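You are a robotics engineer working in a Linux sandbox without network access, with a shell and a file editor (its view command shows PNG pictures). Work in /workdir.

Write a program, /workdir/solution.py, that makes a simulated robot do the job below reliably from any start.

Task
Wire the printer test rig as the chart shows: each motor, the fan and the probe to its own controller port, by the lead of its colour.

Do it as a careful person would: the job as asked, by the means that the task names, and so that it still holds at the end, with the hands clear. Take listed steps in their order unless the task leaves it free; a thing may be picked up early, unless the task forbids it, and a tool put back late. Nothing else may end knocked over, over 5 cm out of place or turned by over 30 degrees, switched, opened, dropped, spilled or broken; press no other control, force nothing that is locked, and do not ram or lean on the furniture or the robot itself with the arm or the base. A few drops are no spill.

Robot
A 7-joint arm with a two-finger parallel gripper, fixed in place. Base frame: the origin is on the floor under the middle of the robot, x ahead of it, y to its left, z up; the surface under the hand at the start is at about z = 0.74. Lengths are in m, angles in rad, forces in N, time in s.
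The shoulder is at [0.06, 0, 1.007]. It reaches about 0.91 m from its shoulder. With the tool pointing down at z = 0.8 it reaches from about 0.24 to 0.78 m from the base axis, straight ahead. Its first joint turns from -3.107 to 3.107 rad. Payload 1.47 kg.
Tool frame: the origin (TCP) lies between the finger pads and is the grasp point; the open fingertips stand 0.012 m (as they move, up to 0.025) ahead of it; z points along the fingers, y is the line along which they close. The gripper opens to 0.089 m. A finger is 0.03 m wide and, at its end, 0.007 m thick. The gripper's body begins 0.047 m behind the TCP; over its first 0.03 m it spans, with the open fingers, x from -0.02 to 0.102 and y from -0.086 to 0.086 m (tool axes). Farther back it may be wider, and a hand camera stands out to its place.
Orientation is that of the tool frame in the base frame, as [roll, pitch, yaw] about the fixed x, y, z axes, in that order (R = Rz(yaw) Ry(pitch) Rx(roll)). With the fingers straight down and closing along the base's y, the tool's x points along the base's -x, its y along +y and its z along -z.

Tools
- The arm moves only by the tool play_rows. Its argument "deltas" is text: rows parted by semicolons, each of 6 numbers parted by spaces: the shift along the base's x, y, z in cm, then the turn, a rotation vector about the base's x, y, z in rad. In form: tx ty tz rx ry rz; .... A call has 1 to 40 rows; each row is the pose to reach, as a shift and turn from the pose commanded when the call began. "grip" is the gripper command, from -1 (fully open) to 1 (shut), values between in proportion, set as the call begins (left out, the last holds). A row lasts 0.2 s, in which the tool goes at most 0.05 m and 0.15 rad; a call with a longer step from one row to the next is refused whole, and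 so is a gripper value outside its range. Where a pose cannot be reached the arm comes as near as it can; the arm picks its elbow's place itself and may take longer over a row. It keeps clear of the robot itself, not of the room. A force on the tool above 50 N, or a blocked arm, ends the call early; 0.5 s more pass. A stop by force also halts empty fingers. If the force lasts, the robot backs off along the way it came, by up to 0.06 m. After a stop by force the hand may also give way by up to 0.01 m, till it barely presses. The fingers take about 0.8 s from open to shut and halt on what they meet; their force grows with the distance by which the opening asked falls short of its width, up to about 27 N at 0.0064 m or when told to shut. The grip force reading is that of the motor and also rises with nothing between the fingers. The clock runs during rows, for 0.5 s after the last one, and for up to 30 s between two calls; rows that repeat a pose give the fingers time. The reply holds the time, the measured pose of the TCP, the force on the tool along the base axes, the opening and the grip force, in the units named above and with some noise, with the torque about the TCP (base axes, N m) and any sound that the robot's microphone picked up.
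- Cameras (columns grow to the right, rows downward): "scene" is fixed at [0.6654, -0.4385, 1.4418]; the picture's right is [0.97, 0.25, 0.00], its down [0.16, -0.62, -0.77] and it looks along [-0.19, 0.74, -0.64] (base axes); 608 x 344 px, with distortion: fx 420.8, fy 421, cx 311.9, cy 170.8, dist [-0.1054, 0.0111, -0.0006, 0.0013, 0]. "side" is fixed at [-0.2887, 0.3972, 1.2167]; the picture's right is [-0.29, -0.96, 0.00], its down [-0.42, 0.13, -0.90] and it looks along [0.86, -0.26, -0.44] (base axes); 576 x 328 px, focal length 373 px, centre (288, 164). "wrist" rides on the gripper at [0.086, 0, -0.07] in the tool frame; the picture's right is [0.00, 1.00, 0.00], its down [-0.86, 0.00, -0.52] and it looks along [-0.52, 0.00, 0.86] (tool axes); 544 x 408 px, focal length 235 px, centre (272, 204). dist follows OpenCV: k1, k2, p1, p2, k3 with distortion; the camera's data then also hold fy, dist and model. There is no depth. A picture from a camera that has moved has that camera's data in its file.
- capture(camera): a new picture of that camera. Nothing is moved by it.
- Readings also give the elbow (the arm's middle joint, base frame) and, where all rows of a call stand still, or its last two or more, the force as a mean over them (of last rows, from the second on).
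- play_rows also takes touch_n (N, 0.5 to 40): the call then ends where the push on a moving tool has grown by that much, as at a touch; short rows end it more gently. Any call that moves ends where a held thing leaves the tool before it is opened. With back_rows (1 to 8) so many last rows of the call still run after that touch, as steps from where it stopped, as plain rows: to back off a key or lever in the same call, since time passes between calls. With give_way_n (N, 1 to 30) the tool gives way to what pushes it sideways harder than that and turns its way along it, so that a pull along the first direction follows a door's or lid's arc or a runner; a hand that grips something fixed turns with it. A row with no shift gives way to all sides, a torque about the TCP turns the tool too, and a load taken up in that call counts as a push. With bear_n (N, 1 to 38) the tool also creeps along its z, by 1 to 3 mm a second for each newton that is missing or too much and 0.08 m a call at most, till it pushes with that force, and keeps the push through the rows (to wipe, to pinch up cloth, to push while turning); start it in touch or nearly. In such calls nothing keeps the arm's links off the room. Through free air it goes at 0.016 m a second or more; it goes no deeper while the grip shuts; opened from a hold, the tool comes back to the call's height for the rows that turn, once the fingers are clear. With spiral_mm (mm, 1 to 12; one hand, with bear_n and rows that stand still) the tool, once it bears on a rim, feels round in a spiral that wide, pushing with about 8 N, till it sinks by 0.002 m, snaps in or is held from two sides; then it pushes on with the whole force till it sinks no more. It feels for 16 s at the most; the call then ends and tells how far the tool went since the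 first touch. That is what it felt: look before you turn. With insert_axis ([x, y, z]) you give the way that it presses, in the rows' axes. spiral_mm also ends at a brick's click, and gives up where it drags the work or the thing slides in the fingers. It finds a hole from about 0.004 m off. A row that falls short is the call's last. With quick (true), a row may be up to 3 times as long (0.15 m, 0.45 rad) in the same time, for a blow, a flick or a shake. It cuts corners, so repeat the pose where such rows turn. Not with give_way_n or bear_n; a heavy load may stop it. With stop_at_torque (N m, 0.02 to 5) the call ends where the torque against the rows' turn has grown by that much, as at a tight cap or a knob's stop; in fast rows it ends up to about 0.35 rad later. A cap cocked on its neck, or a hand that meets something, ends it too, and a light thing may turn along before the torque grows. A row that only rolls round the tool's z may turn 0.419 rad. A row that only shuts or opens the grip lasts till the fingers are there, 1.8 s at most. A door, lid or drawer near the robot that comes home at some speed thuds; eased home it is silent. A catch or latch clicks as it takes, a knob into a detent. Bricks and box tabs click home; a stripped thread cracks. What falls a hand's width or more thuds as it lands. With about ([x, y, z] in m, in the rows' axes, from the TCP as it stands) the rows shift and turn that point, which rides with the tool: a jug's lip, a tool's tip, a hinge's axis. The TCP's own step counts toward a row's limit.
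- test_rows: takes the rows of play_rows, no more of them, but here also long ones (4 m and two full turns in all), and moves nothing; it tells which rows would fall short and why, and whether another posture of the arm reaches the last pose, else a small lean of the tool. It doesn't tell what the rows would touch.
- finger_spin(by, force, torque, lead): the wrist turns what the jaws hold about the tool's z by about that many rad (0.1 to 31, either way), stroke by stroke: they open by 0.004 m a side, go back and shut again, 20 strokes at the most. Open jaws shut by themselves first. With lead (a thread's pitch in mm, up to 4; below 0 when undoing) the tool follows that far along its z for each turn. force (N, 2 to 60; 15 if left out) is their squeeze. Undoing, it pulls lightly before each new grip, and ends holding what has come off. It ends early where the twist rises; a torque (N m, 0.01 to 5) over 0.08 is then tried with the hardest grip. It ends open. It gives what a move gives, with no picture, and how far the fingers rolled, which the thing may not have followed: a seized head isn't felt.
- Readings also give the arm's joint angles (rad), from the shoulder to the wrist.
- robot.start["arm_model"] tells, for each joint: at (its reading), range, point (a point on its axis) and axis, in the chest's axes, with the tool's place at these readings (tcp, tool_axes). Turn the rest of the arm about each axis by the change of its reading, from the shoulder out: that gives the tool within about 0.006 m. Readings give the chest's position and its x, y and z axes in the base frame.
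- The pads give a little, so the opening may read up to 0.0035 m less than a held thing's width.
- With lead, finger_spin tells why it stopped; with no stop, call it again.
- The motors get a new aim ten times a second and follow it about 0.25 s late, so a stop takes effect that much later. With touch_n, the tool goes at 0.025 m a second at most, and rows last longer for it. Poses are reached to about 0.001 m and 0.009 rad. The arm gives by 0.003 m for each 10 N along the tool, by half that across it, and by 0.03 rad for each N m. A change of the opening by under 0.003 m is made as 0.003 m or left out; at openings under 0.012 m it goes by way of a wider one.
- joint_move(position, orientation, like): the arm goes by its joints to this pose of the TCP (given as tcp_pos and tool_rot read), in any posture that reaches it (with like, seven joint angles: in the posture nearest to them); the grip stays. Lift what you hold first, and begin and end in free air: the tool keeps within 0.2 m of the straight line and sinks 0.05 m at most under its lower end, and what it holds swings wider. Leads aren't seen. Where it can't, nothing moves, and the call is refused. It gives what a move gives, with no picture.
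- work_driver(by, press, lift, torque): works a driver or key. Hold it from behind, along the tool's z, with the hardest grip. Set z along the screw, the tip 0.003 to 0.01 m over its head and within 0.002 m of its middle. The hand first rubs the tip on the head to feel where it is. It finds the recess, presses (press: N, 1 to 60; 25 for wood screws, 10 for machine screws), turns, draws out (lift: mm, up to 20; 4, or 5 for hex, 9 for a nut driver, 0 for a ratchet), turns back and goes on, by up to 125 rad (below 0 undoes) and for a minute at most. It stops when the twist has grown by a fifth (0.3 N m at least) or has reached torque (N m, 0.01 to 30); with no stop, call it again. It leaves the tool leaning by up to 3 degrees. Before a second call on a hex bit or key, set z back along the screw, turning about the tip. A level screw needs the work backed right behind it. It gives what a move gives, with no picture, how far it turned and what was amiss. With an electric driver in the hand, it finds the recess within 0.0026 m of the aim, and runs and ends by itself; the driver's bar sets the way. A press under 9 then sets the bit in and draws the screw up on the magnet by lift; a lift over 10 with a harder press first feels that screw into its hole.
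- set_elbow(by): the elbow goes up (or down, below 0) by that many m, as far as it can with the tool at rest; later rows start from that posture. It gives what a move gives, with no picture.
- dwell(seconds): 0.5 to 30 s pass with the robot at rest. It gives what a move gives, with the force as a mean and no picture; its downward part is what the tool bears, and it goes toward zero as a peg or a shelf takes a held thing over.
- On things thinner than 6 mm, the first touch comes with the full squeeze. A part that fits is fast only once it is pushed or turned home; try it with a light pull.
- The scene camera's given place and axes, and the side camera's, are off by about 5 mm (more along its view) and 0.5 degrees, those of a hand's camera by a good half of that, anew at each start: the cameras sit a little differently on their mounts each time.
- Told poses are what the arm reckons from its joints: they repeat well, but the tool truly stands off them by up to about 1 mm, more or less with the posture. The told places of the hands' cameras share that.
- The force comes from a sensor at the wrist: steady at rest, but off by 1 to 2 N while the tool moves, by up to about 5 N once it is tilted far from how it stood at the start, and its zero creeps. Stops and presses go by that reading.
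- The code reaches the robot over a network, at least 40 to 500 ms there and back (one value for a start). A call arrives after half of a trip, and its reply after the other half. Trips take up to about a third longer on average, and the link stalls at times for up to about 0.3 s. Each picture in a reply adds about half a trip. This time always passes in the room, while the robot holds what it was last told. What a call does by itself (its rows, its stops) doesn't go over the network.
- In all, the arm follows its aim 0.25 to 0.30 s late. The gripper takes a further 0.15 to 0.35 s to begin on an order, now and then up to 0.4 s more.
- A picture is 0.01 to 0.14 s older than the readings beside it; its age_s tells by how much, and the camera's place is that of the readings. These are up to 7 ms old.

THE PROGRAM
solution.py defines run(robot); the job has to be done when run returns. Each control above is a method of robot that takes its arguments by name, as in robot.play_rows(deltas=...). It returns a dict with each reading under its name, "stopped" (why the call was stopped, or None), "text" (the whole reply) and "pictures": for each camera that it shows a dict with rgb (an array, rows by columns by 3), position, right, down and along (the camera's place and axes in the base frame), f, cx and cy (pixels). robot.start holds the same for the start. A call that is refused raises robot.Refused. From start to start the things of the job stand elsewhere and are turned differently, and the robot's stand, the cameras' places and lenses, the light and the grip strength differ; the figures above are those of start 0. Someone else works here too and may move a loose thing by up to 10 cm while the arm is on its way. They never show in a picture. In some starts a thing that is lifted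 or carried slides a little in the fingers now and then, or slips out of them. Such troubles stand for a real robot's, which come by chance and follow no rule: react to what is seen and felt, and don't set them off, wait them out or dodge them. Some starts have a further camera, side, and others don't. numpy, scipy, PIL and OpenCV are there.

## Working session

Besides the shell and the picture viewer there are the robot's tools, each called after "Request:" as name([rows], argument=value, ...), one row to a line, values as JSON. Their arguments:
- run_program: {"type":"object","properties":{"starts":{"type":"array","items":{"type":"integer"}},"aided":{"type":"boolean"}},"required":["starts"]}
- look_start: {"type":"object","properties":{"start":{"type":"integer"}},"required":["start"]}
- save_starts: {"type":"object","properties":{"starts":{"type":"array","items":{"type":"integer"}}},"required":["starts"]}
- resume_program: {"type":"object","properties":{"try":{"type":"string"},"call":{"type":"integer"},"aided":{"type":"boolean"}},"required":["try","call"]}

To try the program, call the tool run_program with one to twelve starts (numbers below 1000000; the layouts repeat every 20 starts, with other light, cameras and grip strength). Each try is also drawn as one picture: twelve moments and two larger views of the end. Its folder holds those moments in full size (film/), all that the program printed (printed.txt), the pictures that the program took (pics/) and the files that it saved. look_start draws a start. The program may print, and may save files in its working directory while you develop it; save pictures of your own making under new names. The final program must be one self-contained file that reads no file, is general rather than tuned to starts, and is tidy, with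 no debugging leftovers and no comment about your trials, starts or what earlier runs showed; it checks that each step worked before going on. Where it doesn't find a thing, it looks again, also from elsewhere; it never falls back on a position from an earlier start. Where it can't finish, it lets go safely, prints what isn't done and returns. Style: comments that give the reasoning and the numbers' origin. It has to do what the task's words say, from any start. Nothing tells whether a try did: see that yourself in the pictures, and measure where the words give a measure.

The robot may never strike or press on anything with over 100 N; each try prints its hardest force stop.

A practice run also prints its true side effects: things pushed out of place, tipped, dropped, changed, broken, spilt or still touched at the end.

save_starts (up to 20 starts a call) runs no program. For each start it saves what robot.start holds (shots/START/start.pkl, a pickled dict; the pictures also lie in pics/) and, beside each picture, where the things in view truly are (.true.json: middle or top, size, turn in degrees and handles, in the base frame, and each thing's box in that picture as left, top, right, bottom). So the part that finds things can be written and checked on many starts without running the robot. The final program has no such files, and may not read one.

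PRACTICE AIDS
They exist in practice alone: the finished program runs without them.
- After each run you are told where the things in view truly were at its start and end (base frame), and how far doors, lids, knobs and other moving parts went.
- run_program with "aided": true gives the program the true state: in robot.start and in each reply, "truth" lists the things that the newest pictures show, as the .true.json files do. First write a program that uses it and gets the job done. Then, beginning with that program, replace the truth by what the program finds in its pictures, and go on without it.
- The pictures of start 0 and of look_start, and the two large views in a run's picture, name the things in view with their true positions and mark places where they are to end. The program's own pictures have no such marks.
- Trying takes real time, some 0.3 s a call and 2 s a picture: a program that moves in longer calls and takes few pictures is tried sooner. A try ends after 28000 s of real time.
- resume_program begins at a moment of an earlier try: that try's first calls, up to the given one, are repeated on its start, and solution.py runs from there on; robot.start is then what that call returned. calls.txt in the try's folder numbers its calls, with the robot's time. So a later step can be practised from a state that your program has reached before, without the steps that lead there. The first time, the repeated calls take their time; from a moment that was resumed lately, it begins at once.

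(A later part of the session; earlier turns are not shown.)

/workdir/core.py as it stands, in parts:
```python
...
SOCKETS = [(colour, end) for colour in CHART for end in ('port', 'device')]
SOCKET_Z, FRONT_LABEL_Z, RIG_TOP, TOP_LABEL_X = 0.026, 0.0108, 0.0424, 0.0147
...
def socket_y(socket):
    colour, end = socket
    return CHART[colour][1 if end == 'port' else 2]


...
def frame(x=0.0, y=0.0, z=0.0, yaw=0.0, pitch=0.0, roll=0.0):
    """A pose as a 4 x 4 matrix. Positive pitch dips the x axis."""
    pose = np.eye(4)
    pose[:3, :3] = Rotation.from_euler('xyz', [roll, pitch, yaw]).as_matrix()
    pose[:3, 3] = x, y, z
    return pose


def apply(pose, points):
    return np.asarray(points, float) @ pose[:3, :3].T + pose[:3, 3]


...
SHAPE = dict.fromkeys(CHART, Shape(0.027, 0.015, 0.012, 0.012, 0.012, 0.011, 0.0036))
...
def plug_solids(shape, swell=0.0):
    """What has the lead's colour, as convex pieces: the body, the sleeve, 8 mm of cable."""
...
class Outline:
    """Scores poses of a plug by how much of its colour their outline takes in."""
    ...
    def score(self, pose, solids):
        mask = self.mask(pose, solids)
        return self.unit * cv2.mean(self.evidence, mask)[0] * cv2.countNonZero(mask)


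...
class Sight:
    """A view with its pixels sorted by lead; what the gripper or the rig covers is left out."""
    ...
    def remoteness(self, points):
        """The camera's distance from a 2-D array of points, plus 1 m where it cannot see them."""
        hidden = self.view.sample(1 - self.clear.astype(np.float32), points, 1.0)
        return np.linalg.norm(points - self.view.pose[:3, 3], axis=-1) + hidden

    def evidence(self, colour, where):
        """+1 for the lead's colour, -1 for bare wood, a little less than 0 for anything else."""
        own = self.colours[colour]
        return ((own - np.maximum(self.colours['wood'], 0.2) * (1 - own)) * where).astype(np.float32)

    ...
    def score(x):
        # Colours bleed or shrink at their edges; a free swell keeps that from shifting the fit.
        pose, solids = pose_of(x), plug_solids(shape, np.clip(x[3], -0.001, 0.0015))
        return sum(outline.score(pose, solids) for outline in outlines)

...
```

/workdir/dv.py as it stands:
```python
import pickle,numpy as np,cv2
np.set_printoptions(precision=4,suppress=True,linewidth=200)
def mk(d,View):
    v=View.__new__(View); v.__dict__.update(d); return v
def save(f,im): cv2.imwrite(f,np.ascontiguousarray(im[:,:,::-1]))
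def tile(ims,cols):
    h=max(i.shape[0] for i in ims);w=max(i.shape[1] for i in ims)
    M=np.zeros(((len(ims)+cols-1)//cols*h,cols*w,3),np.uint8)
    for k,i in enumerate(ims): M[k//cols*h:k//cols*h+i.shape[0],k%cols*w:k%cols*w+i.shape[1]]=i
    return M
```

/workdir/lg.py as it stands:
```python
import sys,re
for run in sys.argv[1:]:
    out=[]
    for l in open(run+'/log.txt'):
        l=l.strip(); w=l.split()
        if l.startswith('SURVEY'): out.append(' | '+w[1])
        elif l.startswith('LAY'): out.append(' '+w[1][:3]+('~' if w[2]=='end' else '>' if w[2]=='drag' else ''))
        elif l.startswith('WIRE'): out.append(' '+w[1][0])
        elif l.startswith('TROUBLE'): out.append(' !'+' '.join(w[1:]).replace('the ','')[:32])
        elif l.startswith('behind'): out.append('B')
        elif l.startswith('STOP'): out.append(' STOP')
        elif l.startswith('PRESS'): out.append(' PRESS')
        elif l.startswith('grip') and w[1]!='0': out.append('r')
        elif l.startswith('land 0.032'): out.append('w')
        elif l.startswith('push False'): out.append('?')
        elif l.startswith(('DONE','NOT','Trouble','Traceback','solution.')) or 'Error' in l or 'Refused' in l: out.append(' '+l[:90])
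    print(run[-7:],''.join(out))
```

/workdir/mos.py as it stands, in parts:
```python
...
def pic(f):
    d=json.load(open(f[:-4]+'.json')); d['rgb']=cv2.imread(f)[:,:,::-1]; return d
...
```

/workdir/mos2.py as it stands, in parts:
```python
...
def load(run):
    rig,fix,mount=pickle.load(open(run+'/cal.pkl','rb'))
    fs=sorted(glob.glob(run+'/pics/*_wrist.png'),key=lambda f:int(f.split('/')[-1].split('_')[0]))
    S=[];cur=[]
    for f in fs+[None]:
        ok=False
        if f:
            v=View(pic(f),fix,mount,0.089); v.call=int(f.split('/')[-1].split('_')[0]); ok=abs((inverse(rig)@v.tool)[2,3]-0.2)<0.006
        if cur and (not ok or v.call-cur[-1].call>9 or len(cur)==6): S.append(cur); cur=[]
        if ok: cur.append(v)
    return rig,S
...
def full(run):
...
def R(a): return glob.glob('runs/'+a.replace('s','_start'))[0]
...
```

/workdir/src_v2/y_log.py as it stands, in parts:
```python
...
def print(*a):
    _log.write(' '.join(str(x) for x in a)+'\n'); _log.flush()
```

```bash
cd /workdir && python3 lg.py runs/014* && grep -h -E "STOP|behind|push False" runs/014*/log.txt | cut -c1-250; grep -h marks runs/014*/log.txt | tr '\n' ' '
```

```text
start45  | 0 whi p d | 1 blu p d | 2 bla p d | 3 gre p d | 4 red d p | 5 yel p d | 6 DONE 12 1246.8
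start51  | 0 red p d | 1 whi p d | 2 gre p !fingers landed on something 0.00 | 3 bla d p | 4 blu p d | 5 yel STOP !fingers did not get cable alone | 6 gre> | 7 gre p d | 8 yel p d | 9 DONE 12 1346.7
start52  | 0 gre p d | 1 red d p | 2 blu p d | 3 bla p d | 4 yel> | 5 yel d p | 6 whi d p | 7 DONE 12 1229.2
start53  | 0 red p d | 1 bla d?B p | 2 gre p d | 3 whi d p | 4 blu d p | 5 yel p d | 6 DONE 12 1178.3
start54  | 0 red p d !no posture carries plug to its s | 1 red~ d | 2 blu d p | 3 gre d p | 4 yel p d | 5 whi d p | 6 bla d p | 7 DONE 12 1413.0
start55  | 0 whi d p | 1 red p d | 2 bla d p | 3 gre d p | 4 yel p d | 5 blu p d | 6 DONE 12 1081.6
start56  | 0 whi p d | 1 bla p d | 2 red d p | 3 gre d p | 4 blu p d | 5 yel p d | 6 DONE 12 1169.0
start57  | 0 gre d p | 1 red d p | 2 bla d p | 3 whi p d | 4 blu p d | 5 yel p d | 6 DONE 12 1282.8
start58  | 0 whi d p | 1 blu p d | 2 gre d !fingers landed on something 0.00 | 3 bla> !fingers did not get cable alone | 4 redw !fingers did not get cable alone | 5 bla !a plug does not lie free | 6 gre d p | 7 bla p d | 8 yel d p | 9 redw !fingers did not get cable alone | 10 red d p !fingers landed on something 0.01 | 11 red~ p | 12 DONE 12 1404.2
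start59  | 0 blu !a plug does not lie free | 1 whi p d | 2 bla p d | 3 red d p | 4 yel d p !lead is caught | 5 yel~ p | 6 gre d p | 7 blu d p | 8 DONE 12 1411.7
start82  | 0 yel d p !fingers landed on something 0.00 | 1 whi p d | 2 yel~w !lead is caught | 3 yel~ !fingers did not get cable alone | 4 yel~ !lead is caught | 5 blu p d | 6 yel~ p | 7 gre !fingers did not get cable alone | 8 red p?B?? !plug does not click home | 9 red p?B?? !plug does not click home | 10 bla> | 11 bla d p | 12 gre> | 13 gre d p | 14 red d p | 15 DONE 12 1751.9
  STOP 469 stopped in row 1: the force on the tool passed its limit at 50 N (the readings are from after the st
  push False -4.4:-0,0,0 -4.5:-8,4,3 -4.4:-14,5,4 -4.4:-19,5,5 -4.3:-24,7,6 -4.4:-28,6,6 -4.1:-32,6,5 -2.7:-33,5,3 -1.7:-33,3,2 -1.0:-33,2,1 0.4:-33,1,-0 2.0:-38,3,1 
  behind 0.008 -5.3
  push False -5.9:-5,1,-1 -5.9:-13,1,2 -5.9:-21,1,6 -6.0:-26,1,6 -5.9:-30,2,7 -5.4:-32,1,5 0.3:-23,1,-1 0.5:-29,1,2 2.6:-32,1,2 3.8:-32,1,2 
  behind 0.008 0.3
  push False 0.3:0,-0,-0 3.3:0,-0,-0 
  push False 3.3:0,-0,-0 
  push False -5.5:-1,0,0 -5.6:-8,1,3 -5.5:-14,2,6 -5.4:-21,2,7 -5.3:-23,2,8 -4.8:-27,2,6 -4.3:-31,2,6 -2.7:-31,2,5 -1.9:-31,1,4 1.1:-31,1,2 3.5:-29,0,2 
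  behind 0.008 0.1
  push False 0.1:0,-0,-0 3.4:-0,-0,0 
  push False 3.4:-0,-0,0 
marks 125 0.11721661308828857 marks 125 0.08579140651708883 marks 132 0.123722980801233 marks 129 0.18268093802329588 marks 123 0.07796440767747015 marks 128 0.11185705977187865 marks 131 0.1270520286394401 marks 133 0.16748058951378653 marks 132 0.14664053465699567 marks 124 0.12535865350216113 marks 133 0.0974211091953947 
```

```bash
cd /workdir && grep -A8 "SURVEY 5 " runs/014_start51/log.txt | cut -c1-300; echo; grep -A60 "SURVEY 0 " runs/014_start82/log.txt | grep -v push | cut -c1-170 | sed -n '1,16p;28,50p'; grep -A26 "SURVEY 8 " runs/014_start82/log.txt | grep -v push | cut -c1-170;  cat > t14.py <<'E'
# t14.py run a b : wrist pictures between calls
from mos2 import *
run=R(sys.argv[1]); a,b=int(sys.argv[2]),int(sys.argv[3])
n=lambda f:int(f.split('/')[-1].split('_')[0])
fs=[f for f in sorted(glob.glob(run+'/pics/*_wrist.png'),key=n) if a<=n(f)<=b]
ims=[]
for f in fs[:9]:
    im=np.array(pic(f)['rgb']); cv2.putText(im,str(n(f)),(5,20),0,.7,(255,255,255),2); ims.append(im)
save('v/a.png',tile(ims,3))
E
```

```text
SURVEY 5 894 call 463 *0.9 *0.9 0.0 0.0 *0.9 *0.9 0.0 0.0 *0.9 *0.9 *0.9 *1.0
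  costs {'gre': 0.7, 'yel': 0.49}
LAY yellow bend 86 [-0.341  0.096] -12 -> [-0.265 -0.08 ] 0 0.223
  land 0.018 0.001 0.0
  STOP 469 stopped in row 1: the force on the tool passed its limit at 50 N (the readings are from after the st
  cable 0.0011 0.006 [ 0.9 -0.4  0.2]
TROUBLE the fingers did not get the cable alone
SURVEY 6 925 call 489 *0.9 *0.9 0.0 0.0 *0.9 *0.9 0.0 0.0 *0.9 *0.9 *0.9 *0.9
  costs {'gre': 0.7, 'yel': 0.7}

SURVEY 0 43 call 46 0.0 0.0 0.0 0.0 0.0 0.0 0.0 0.0 0.0 0.0 0.0 0.1
  costs {'red': 0.59, 'gre': 0.49, 'blu': 0.43, 'yel': 0.31, 'bla': 0.6, 'whi': 0.4}
LAY yellow bend 71 [-0.169  0.065] 38 -> [-0.28 -0.09] 0 0.229
  land 0.018 0.0005 0.0
  cable 0.0 0.0036 [0.6 0.2 2.1]
  laid 0.0036
  plugs [(array([-0.161, -0.093]), -70, False), (array([-0.106, -0.037]), -42, False)]
WIRE device
  grip 0 0 False -0.0004 0.0152
  touch -10.8 -> -3.6 False  it sank and bears again, or is held from t
  plugs [(array([-0.103, -0.037]), -17, False)]
WIRE port
TROUBLE the fingers landed on something 0.0088
SURVEY 1 178 call 122 0.0 0.0 0.0 0.0 0.0 0.0 0.0 *0.9 0.0 0.0 0.0 0.0
  costs {'red': 0.61, 'gre': 0.45, 'blu': 0.44, 'yel': 0.46, 'bla': 0.6, 'whi': 0.44}
LAY white bend 101 [-0.358 -0.231] 24 -> [-0.28 -0.18] 0 0.223
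SURVEY 2 358 call 222 0.0 0.0 0.0 0.0 0.0 0.0 0.0 *0.9 0.0 0.0 *0.9 *0.9
  costs {'red': 0.58, 'gre': 0.46, 'blu': 0.44, 'yel': 0.37, 'bla': 0.64}
LAY yellow end 28 [-0.178 -0.14 ] 50 -> [-0.195 -0.085] 34 0.179
  land 0.018 0.0029 0.0
  land 0.032 0.0048 0.0
  cable 0.003 0.0036 [-0.2 -0.3  0.1]
TROUBLE the lead is caught
SURVEY 3 414 call 253 0.0 0.0 0.0 0.0 0.0 0.0 0.0 *0.9 0.0 0.0 *0.9 *0.9
  costs {'red': 0.6, 'gre': 0.48, 'blu': 0.46, 'yel': 0.43, 'bla': 0.62}
LAY yellow end 8 [-0.181 -0.006] -81 -> [-0.15  -0.015] 0 0.089
  land 0.018 0.0005 0.0
  cable -0.0003 0.0 [-0.5 -0.3  1. ]
TROUBLE the fingers did not get the cable alone
SURVEY 4 456 call 283 0.0 0.0 0.0 0.0 0.0 0.0 0.0 *0.9 0.0 0.0 *0.9 *0.9
  costs {'red': 0.54, 'gre': 0.46, 'blu': 0.48, 'yel': 0.39, 'bla': 0.62}
LAY yellow end 169 [-0.197 -0.152] 73 -> [-0.19  -0.015] 0 0.125
  land 0.018 0.0004 0.0
  cable -0.0005 0.0025 [-0.4 -0.4  0.8]
TROUBLE the lead is caught
SURVEY 5 519 call 320 0.0 0.0 0.0 0.0 0.0 0.0 0.0 *1.0 0.0 0.0 *0.9 *0.9
  costs {'red': 0.62, 'gre': 0.45, 'blu': 0.44, 'yel': 0.45, 'bla': 0.64}
LAY blue bend 102 [-0.317 -0.148] 21 -> [-0.285  0.09 ] 0 0.223
  land 0.018 0.0014 0.0
SURVEY 8 851 call 514 0.0 0.0 0.0 0.0 *0.9 *0.9 *0.9 *0.9 0.0 0.0 *0.9 *0.9
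  costs {'red': 0.56, 'gre': 0.65, 'bla': 0.61}
LAY red bend 62 [-0.359  0.176] -7 -> [-0.28  0.16] 0 0.235
  land 0.018 0.0006 0.0
  cable 0.0 0.0036 [ 0.4 -0.8  2.1]
  laid 0.0032
  plugs [(array([-0.092,  0.121]), 13, False), (array([-0.086,  0.192]), 5, False)]
WIRE port
  grip 0 0 False 0.0002 0.0148
  touch -8.4 -> -5.9 False 
  behind 0.008 0.3
TROUBLE the plug does not click home
SURVEY 9 1029 call 605 0.0 0.0 0.0 0.0 *0.9 *0.9 *1.0 *0.9 0.0 0.0 *0.9 *1.0
  costs {'red': 0.58, 'gre': 0.89, 'bla': 0.62}
LAY red bend 84 [-0.251  0.091] 17 -> [-0.28   0.135] 0 0.223
  land 0.018 0.0006 0.0
  cable 0.0001 0.0036 [-0.4  0.1  2.3]
  laid 0.0036
  plugs [(array([-0.114,  0.06 ]), 6, False), (array([-0.089,  0.17 ]), -5, False)]
WIRE port
  grip 0 0 True 0.0032 0.0152
  touch -8.6 -> -5.5 False  it sank and bears again, or is held from t
  behind 0.008 0.1
```

```bash
cd /workdir && python3 t14.py 014s82 520 680; sed -n 464,474p runs/014_start51/calls.txt
```

```text
464 896.2 s test_rows
465 899.4 s play_rows
466 901.1 s play_rows
467 903.4 s play_rows
468 904.5 s play_rows
469 905.6 s play_rows
470 907.9 s play_rows
471 909.2 s play_rows
472 909.4 s test_rows
473 912.5 s play_rows
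474 912.7 s capture
```

View /workdir/v/a.png

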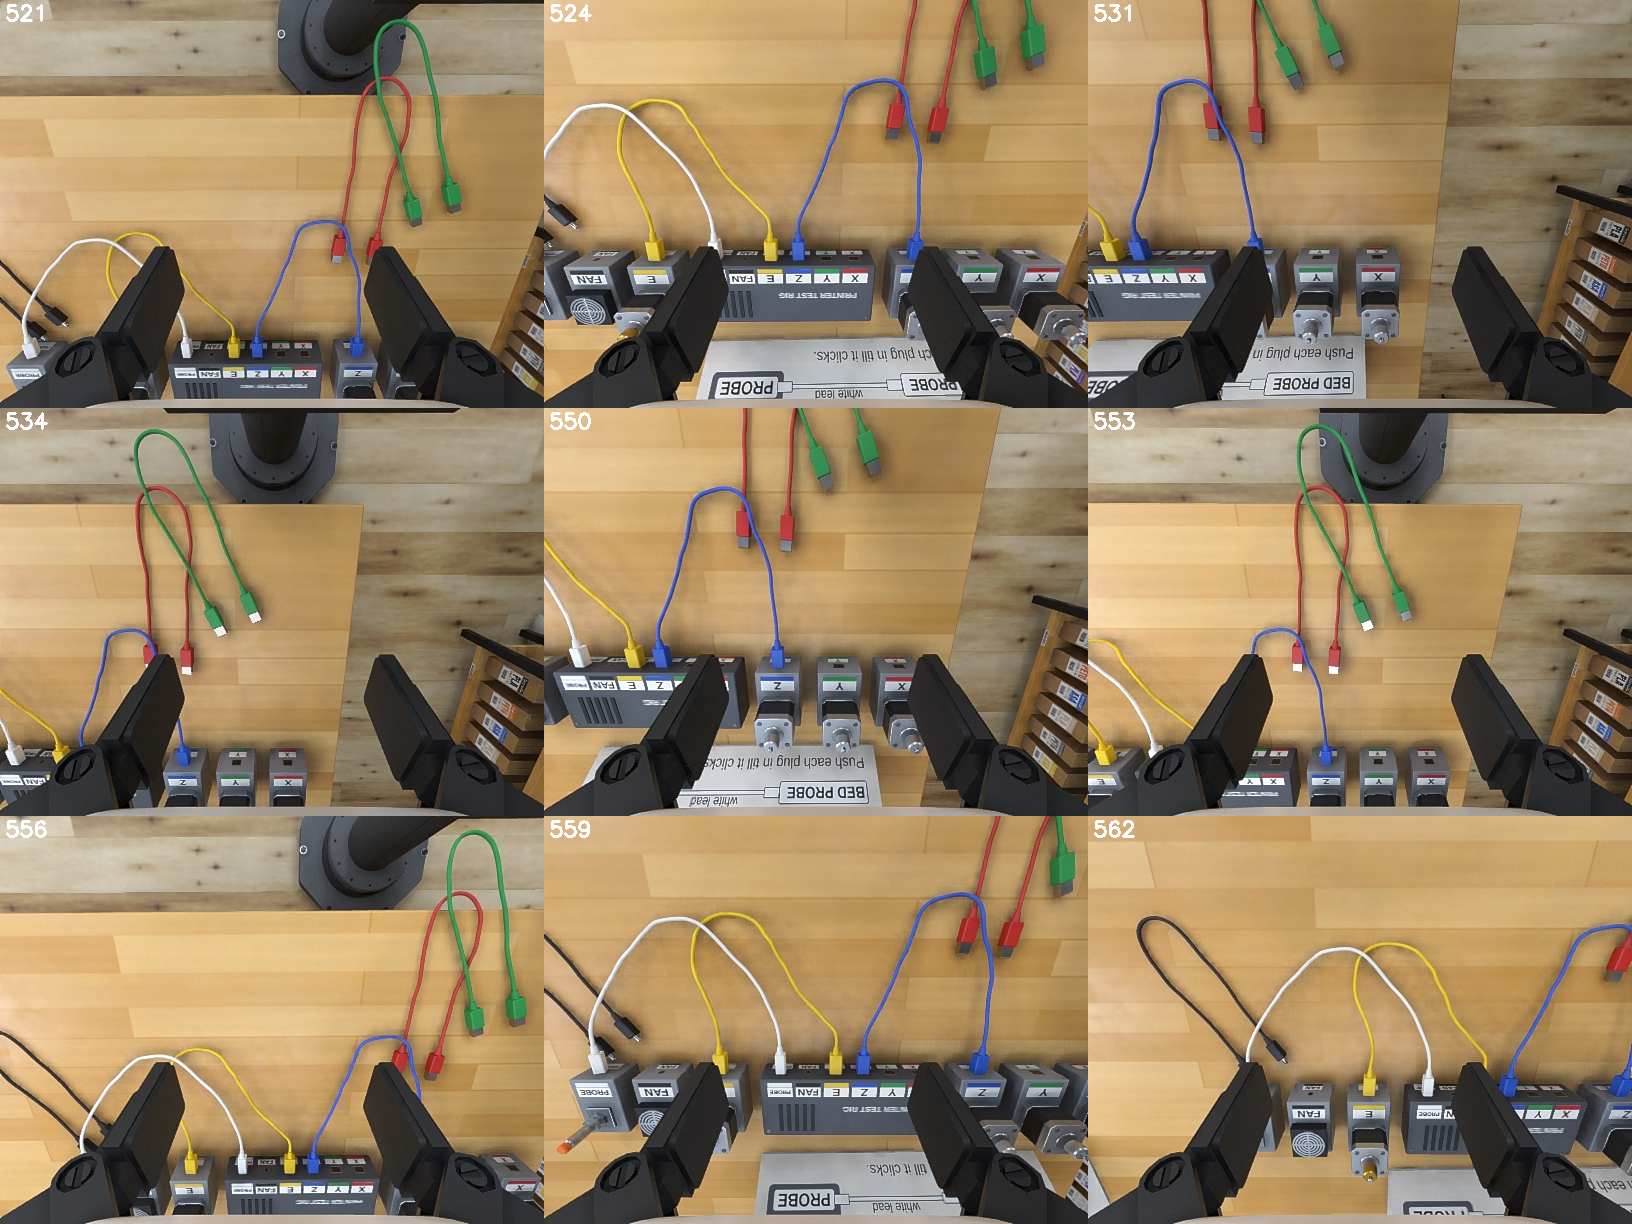

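```bash
cd /workdir && cat > nf.py <<'E'
import sys,pickle,cv2,numpy as np
from dv import tile,save
ims=[]
for run in sys.argv[1:]:
    for m in pickle.load(open('runs/%s_start%s/notes.pkl'%tuple(run.split('s')),'rb')):
        im=cv2.resize(m['view']['rgb'][90:370,142:402],None,fx=1.5,fy=1.5,interpolation=cv2.INTER_CUBIC)
        cv2.putText(im,run+' '+m['what'],(5,20),0,0.6,(255,255,0),2); ims.append(im)
save('v/a.png',tile(ims,min(4,len(ims))))
E
python3 nf.py 014s82 014s53
```

```text
(no output)
```

View /workdir/v/a.png

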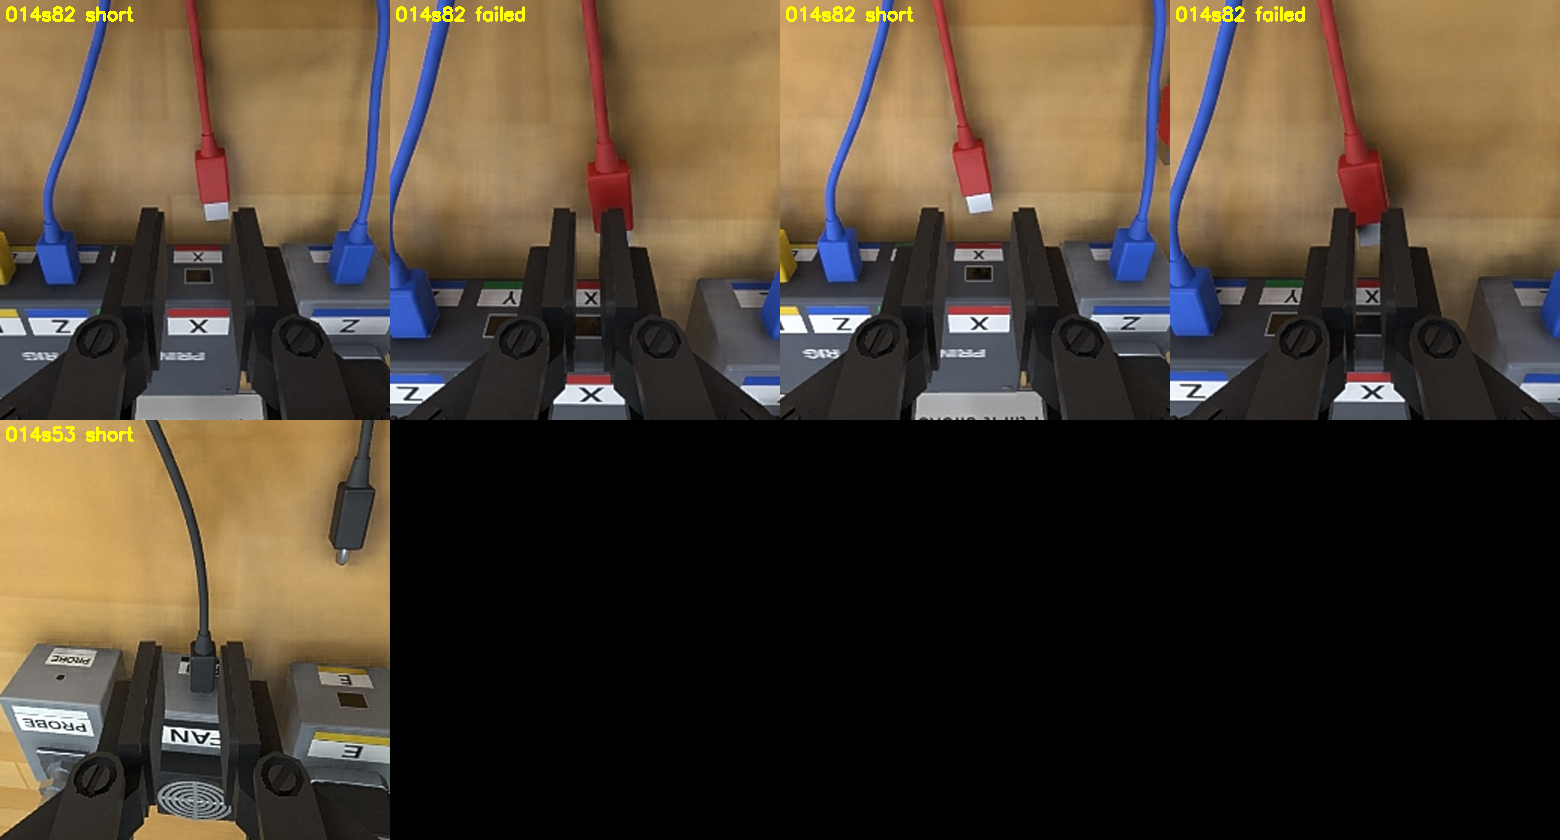

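```bash
cd /workdir && sed -n 514,562p runs/014_start82/calls.txt | awk '{printf "%s:%s:%s  ", $1,$2,substr($4,1,4)}'; echo; grep -A14 "SURVEY 14 " runs/014_start82/log.txt | grep -E "push|touch|grip" | cut -c1-200; grep -A12 "SURVEY 4 " runs/014_start59/log.txt | grep -v push | cut -c1-120
cat > t17.py <<'E'
from tb import *
from mos2 import full,R
from multiprocessing import Pool
cv2.setNumThreads(1)
def seat_gap(sights, colour, seat):
    rear = apply(seat, (-0.03, 0, 0))
    sights = sorted(sights, key=lambda sight: sight.remoteness(rear[None, None])[0, 0])[:2]
    outlines = [Outline(sight.view, sight.evidence(colour, sight.clear), rear) for sight in sights]
    gaps = np.arange(-0.003, 0.012, 0.0005)
    solids = plug_solids(SHAPE[colour])[:2]
    return max(gaps, key=lambda gap: sum(o.score(seat @ frame(-gap), solids) for o in outlines))
def f(run):
    rig,SS=full(run); S=[Sight(v,rig) for v in SS[-1]]
    seat=lambda s:rig@frame(0,socket_y(s),SOCKET_Z)
    return run[-6:],' '.join('%5.1f'%(1000*seat_gap(S,s[0],seat(s))) for s in SOCKETS)
if __name__=='__main__':
    with Pool(2) as p:
        for r in p.map(f,sorted(glob.glob(sys.argv[1]))): print(*r)
E
python3 t17.py 'runs/01[34]*'
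```

```text
514:851.3:capt  515:854.4:test  516:855.5:play  517:858.7:play  518:864.3:join  519:864.4:test  520:866.7:play  521:868.3:play  522:870.6:play  523:871.7:play  524:873.9:play  525:875.0:play  526:888.7:play  527:897.4:play  528:902.2:play  529:907.7:play  530:912.4:play  531:916.6:play  532:918.7:play  533:920.0:play  534:920.1:test  535:924.5:play  536:924.6:capt  537:925.0:test  538:926.6:play  539:926.8:capt  540:927.0:test  541:928.1:play  542:929.4:play  543:931.2:play  544:933.5:play  545:935.0:play  546:937.4:play  547:941.4:play  548:943.2:play  549:944.3:play  550:945.4:play  551:946.4:play  552:947.8:play  553:965.0:play  554:966.1:play  555:967.1:play  556:968.2:play  557:969.3:play  558:970.3:play  559:971.4:play  560:972.5:play  561:973.5:play  562:974.6:play  
  grip 0 0 False 0.0004 0.0152
  touch -14.8 -> -7.2 False  it sank and bears again, or is held from t
  push True -7.2:-2,-1,0 -7.2:-9,-0,3 -6.6:-14,0,6 -4.0:-13,0,4 -2.1:-15,1,3 /
  grip 0 0 True 0.0055 0.0148
  touch -9.8 -> -3.4 False 
SURVEY 4 727 call 347 *0.9 *0.9 0.0 0.0 0.0 0.0 0.0 0.0 *0.8 *0.8 *1.0 *0.9
  costs {'gre': 0.51, 'blu': 0.72, 'yel': 0.49}
LAY yellow bend 100 [-0.317  0.125] -21 -> [-0.265 -0.09 ] 0 0.223
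  land 0.018 0.0006 0.0
  cable -0.0001 0.0037 [ 0.9 -0.4  1.6]
  laid 0.0033
  plugs [(array([-0.08 , -0.162]), -8, False), (array([-0.086, -0.058]), -10, False)]
WIRE device
  grip 0 0 True 0.0032 0.0148
  touch -9.7 -> -5.2 False  it sank and bears again, or is held from t
  plugs [(array([-0.082, -0.059]), 14, False)]
WIRE port
tart41  -1.5  -1.5  -1.0  -1.0  -0.5  -1.0   2.0  -0.5  -1.0  -2.0   1.5   1.0
tart43  -1.5  -2.5  -0.5  -1.5   2.5  -0.5   4.5   0.0  -1.5  -2.5   6.0   3.5
tart46   2.0   1.0   3.0   1.5   3.0   2.5   7.0   4.0   3.0   1.5   7.5   5.5
tart48  -1.0  -2.0  -0.5  -1.5   1.0  -2.0   1.5  -0.5  -1.0  -1.5   2.0   0.0
tart50  -1.5  -2.5  -1.0  -1.0   2.0  -2.0   4.0   0.0   0.0  -2.0   5.0   2.0
tart62  -1.0  -1.5   0.0  -1.0   2.0  -0.5   1.5   1.0   2.5  -1.5   3.0   2.5
tart67  -1.0  -2.0  -1.0  -1.0   0.0  -1.0   2.5   1.5   1.0  -0.5   3.0   1.0
tart69  -1.0  -1.5   0.0  -1.0   2.0  -0.5   2.0   0.0  -0.5  -0.5   5.0   3.5
tart45  -1.0  -2.0  -0.5  -1.5   1.5  -0.5   3.0  -0.5  -1.0  -2.0   6.5   3.5
tart51  -1.5  -1.5  -0.5  -0.5  -0.5   0.0   2.0   0.0   0.0  -0.5   1.0   1.0
tart52  -1.0  -2.5  -0.5  -2.0   0.0  -1.5   3.0   0.0  -1.0  -1.0   2.0   3.0
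tart53  -1.0  -2.0  -1.5  -1.0   0.0  -1.5   4.0  -0.5  -1.0  -2.0   2.5   0.5
tart54  -1.5  -1.5   0.0  -1.0   0.0  -1.0   1.5  -1.0  -1.0  -2.0   2.5   3.0
tart55  -1.0  -2.0   0.0  -1.0   1.5  -0.5   6.5   1.5  -1.0  -2.0   4.5   2.0
tart56  -1.5  -2.0  -1.0  -1.5   0.5  -1.5   2.0   0.0  -1.0  -2.0   4.5   1.0
tart57  -0.5  -2.0   0.0  -0.5   3.5   0.0   1.0   0.5  -0.5  -1.5   6.0   5.0
tart58  -1.5  -1.5   0.0  -1.5   2.0  -1.0   3.0  -0.5   0.5  -3.0   5.0   0.0
tart59  -1.5  -3.0  -1.0  -2.0   1.0  -0.5   3.0   0.5  -1.0  -3.0   6.5   2.0
tart82  -0.5  -2.0   0.5  -0.5   1.0  -1.0  -0.5  -0.5  -2.0  -2.0   1.0   1.5
```

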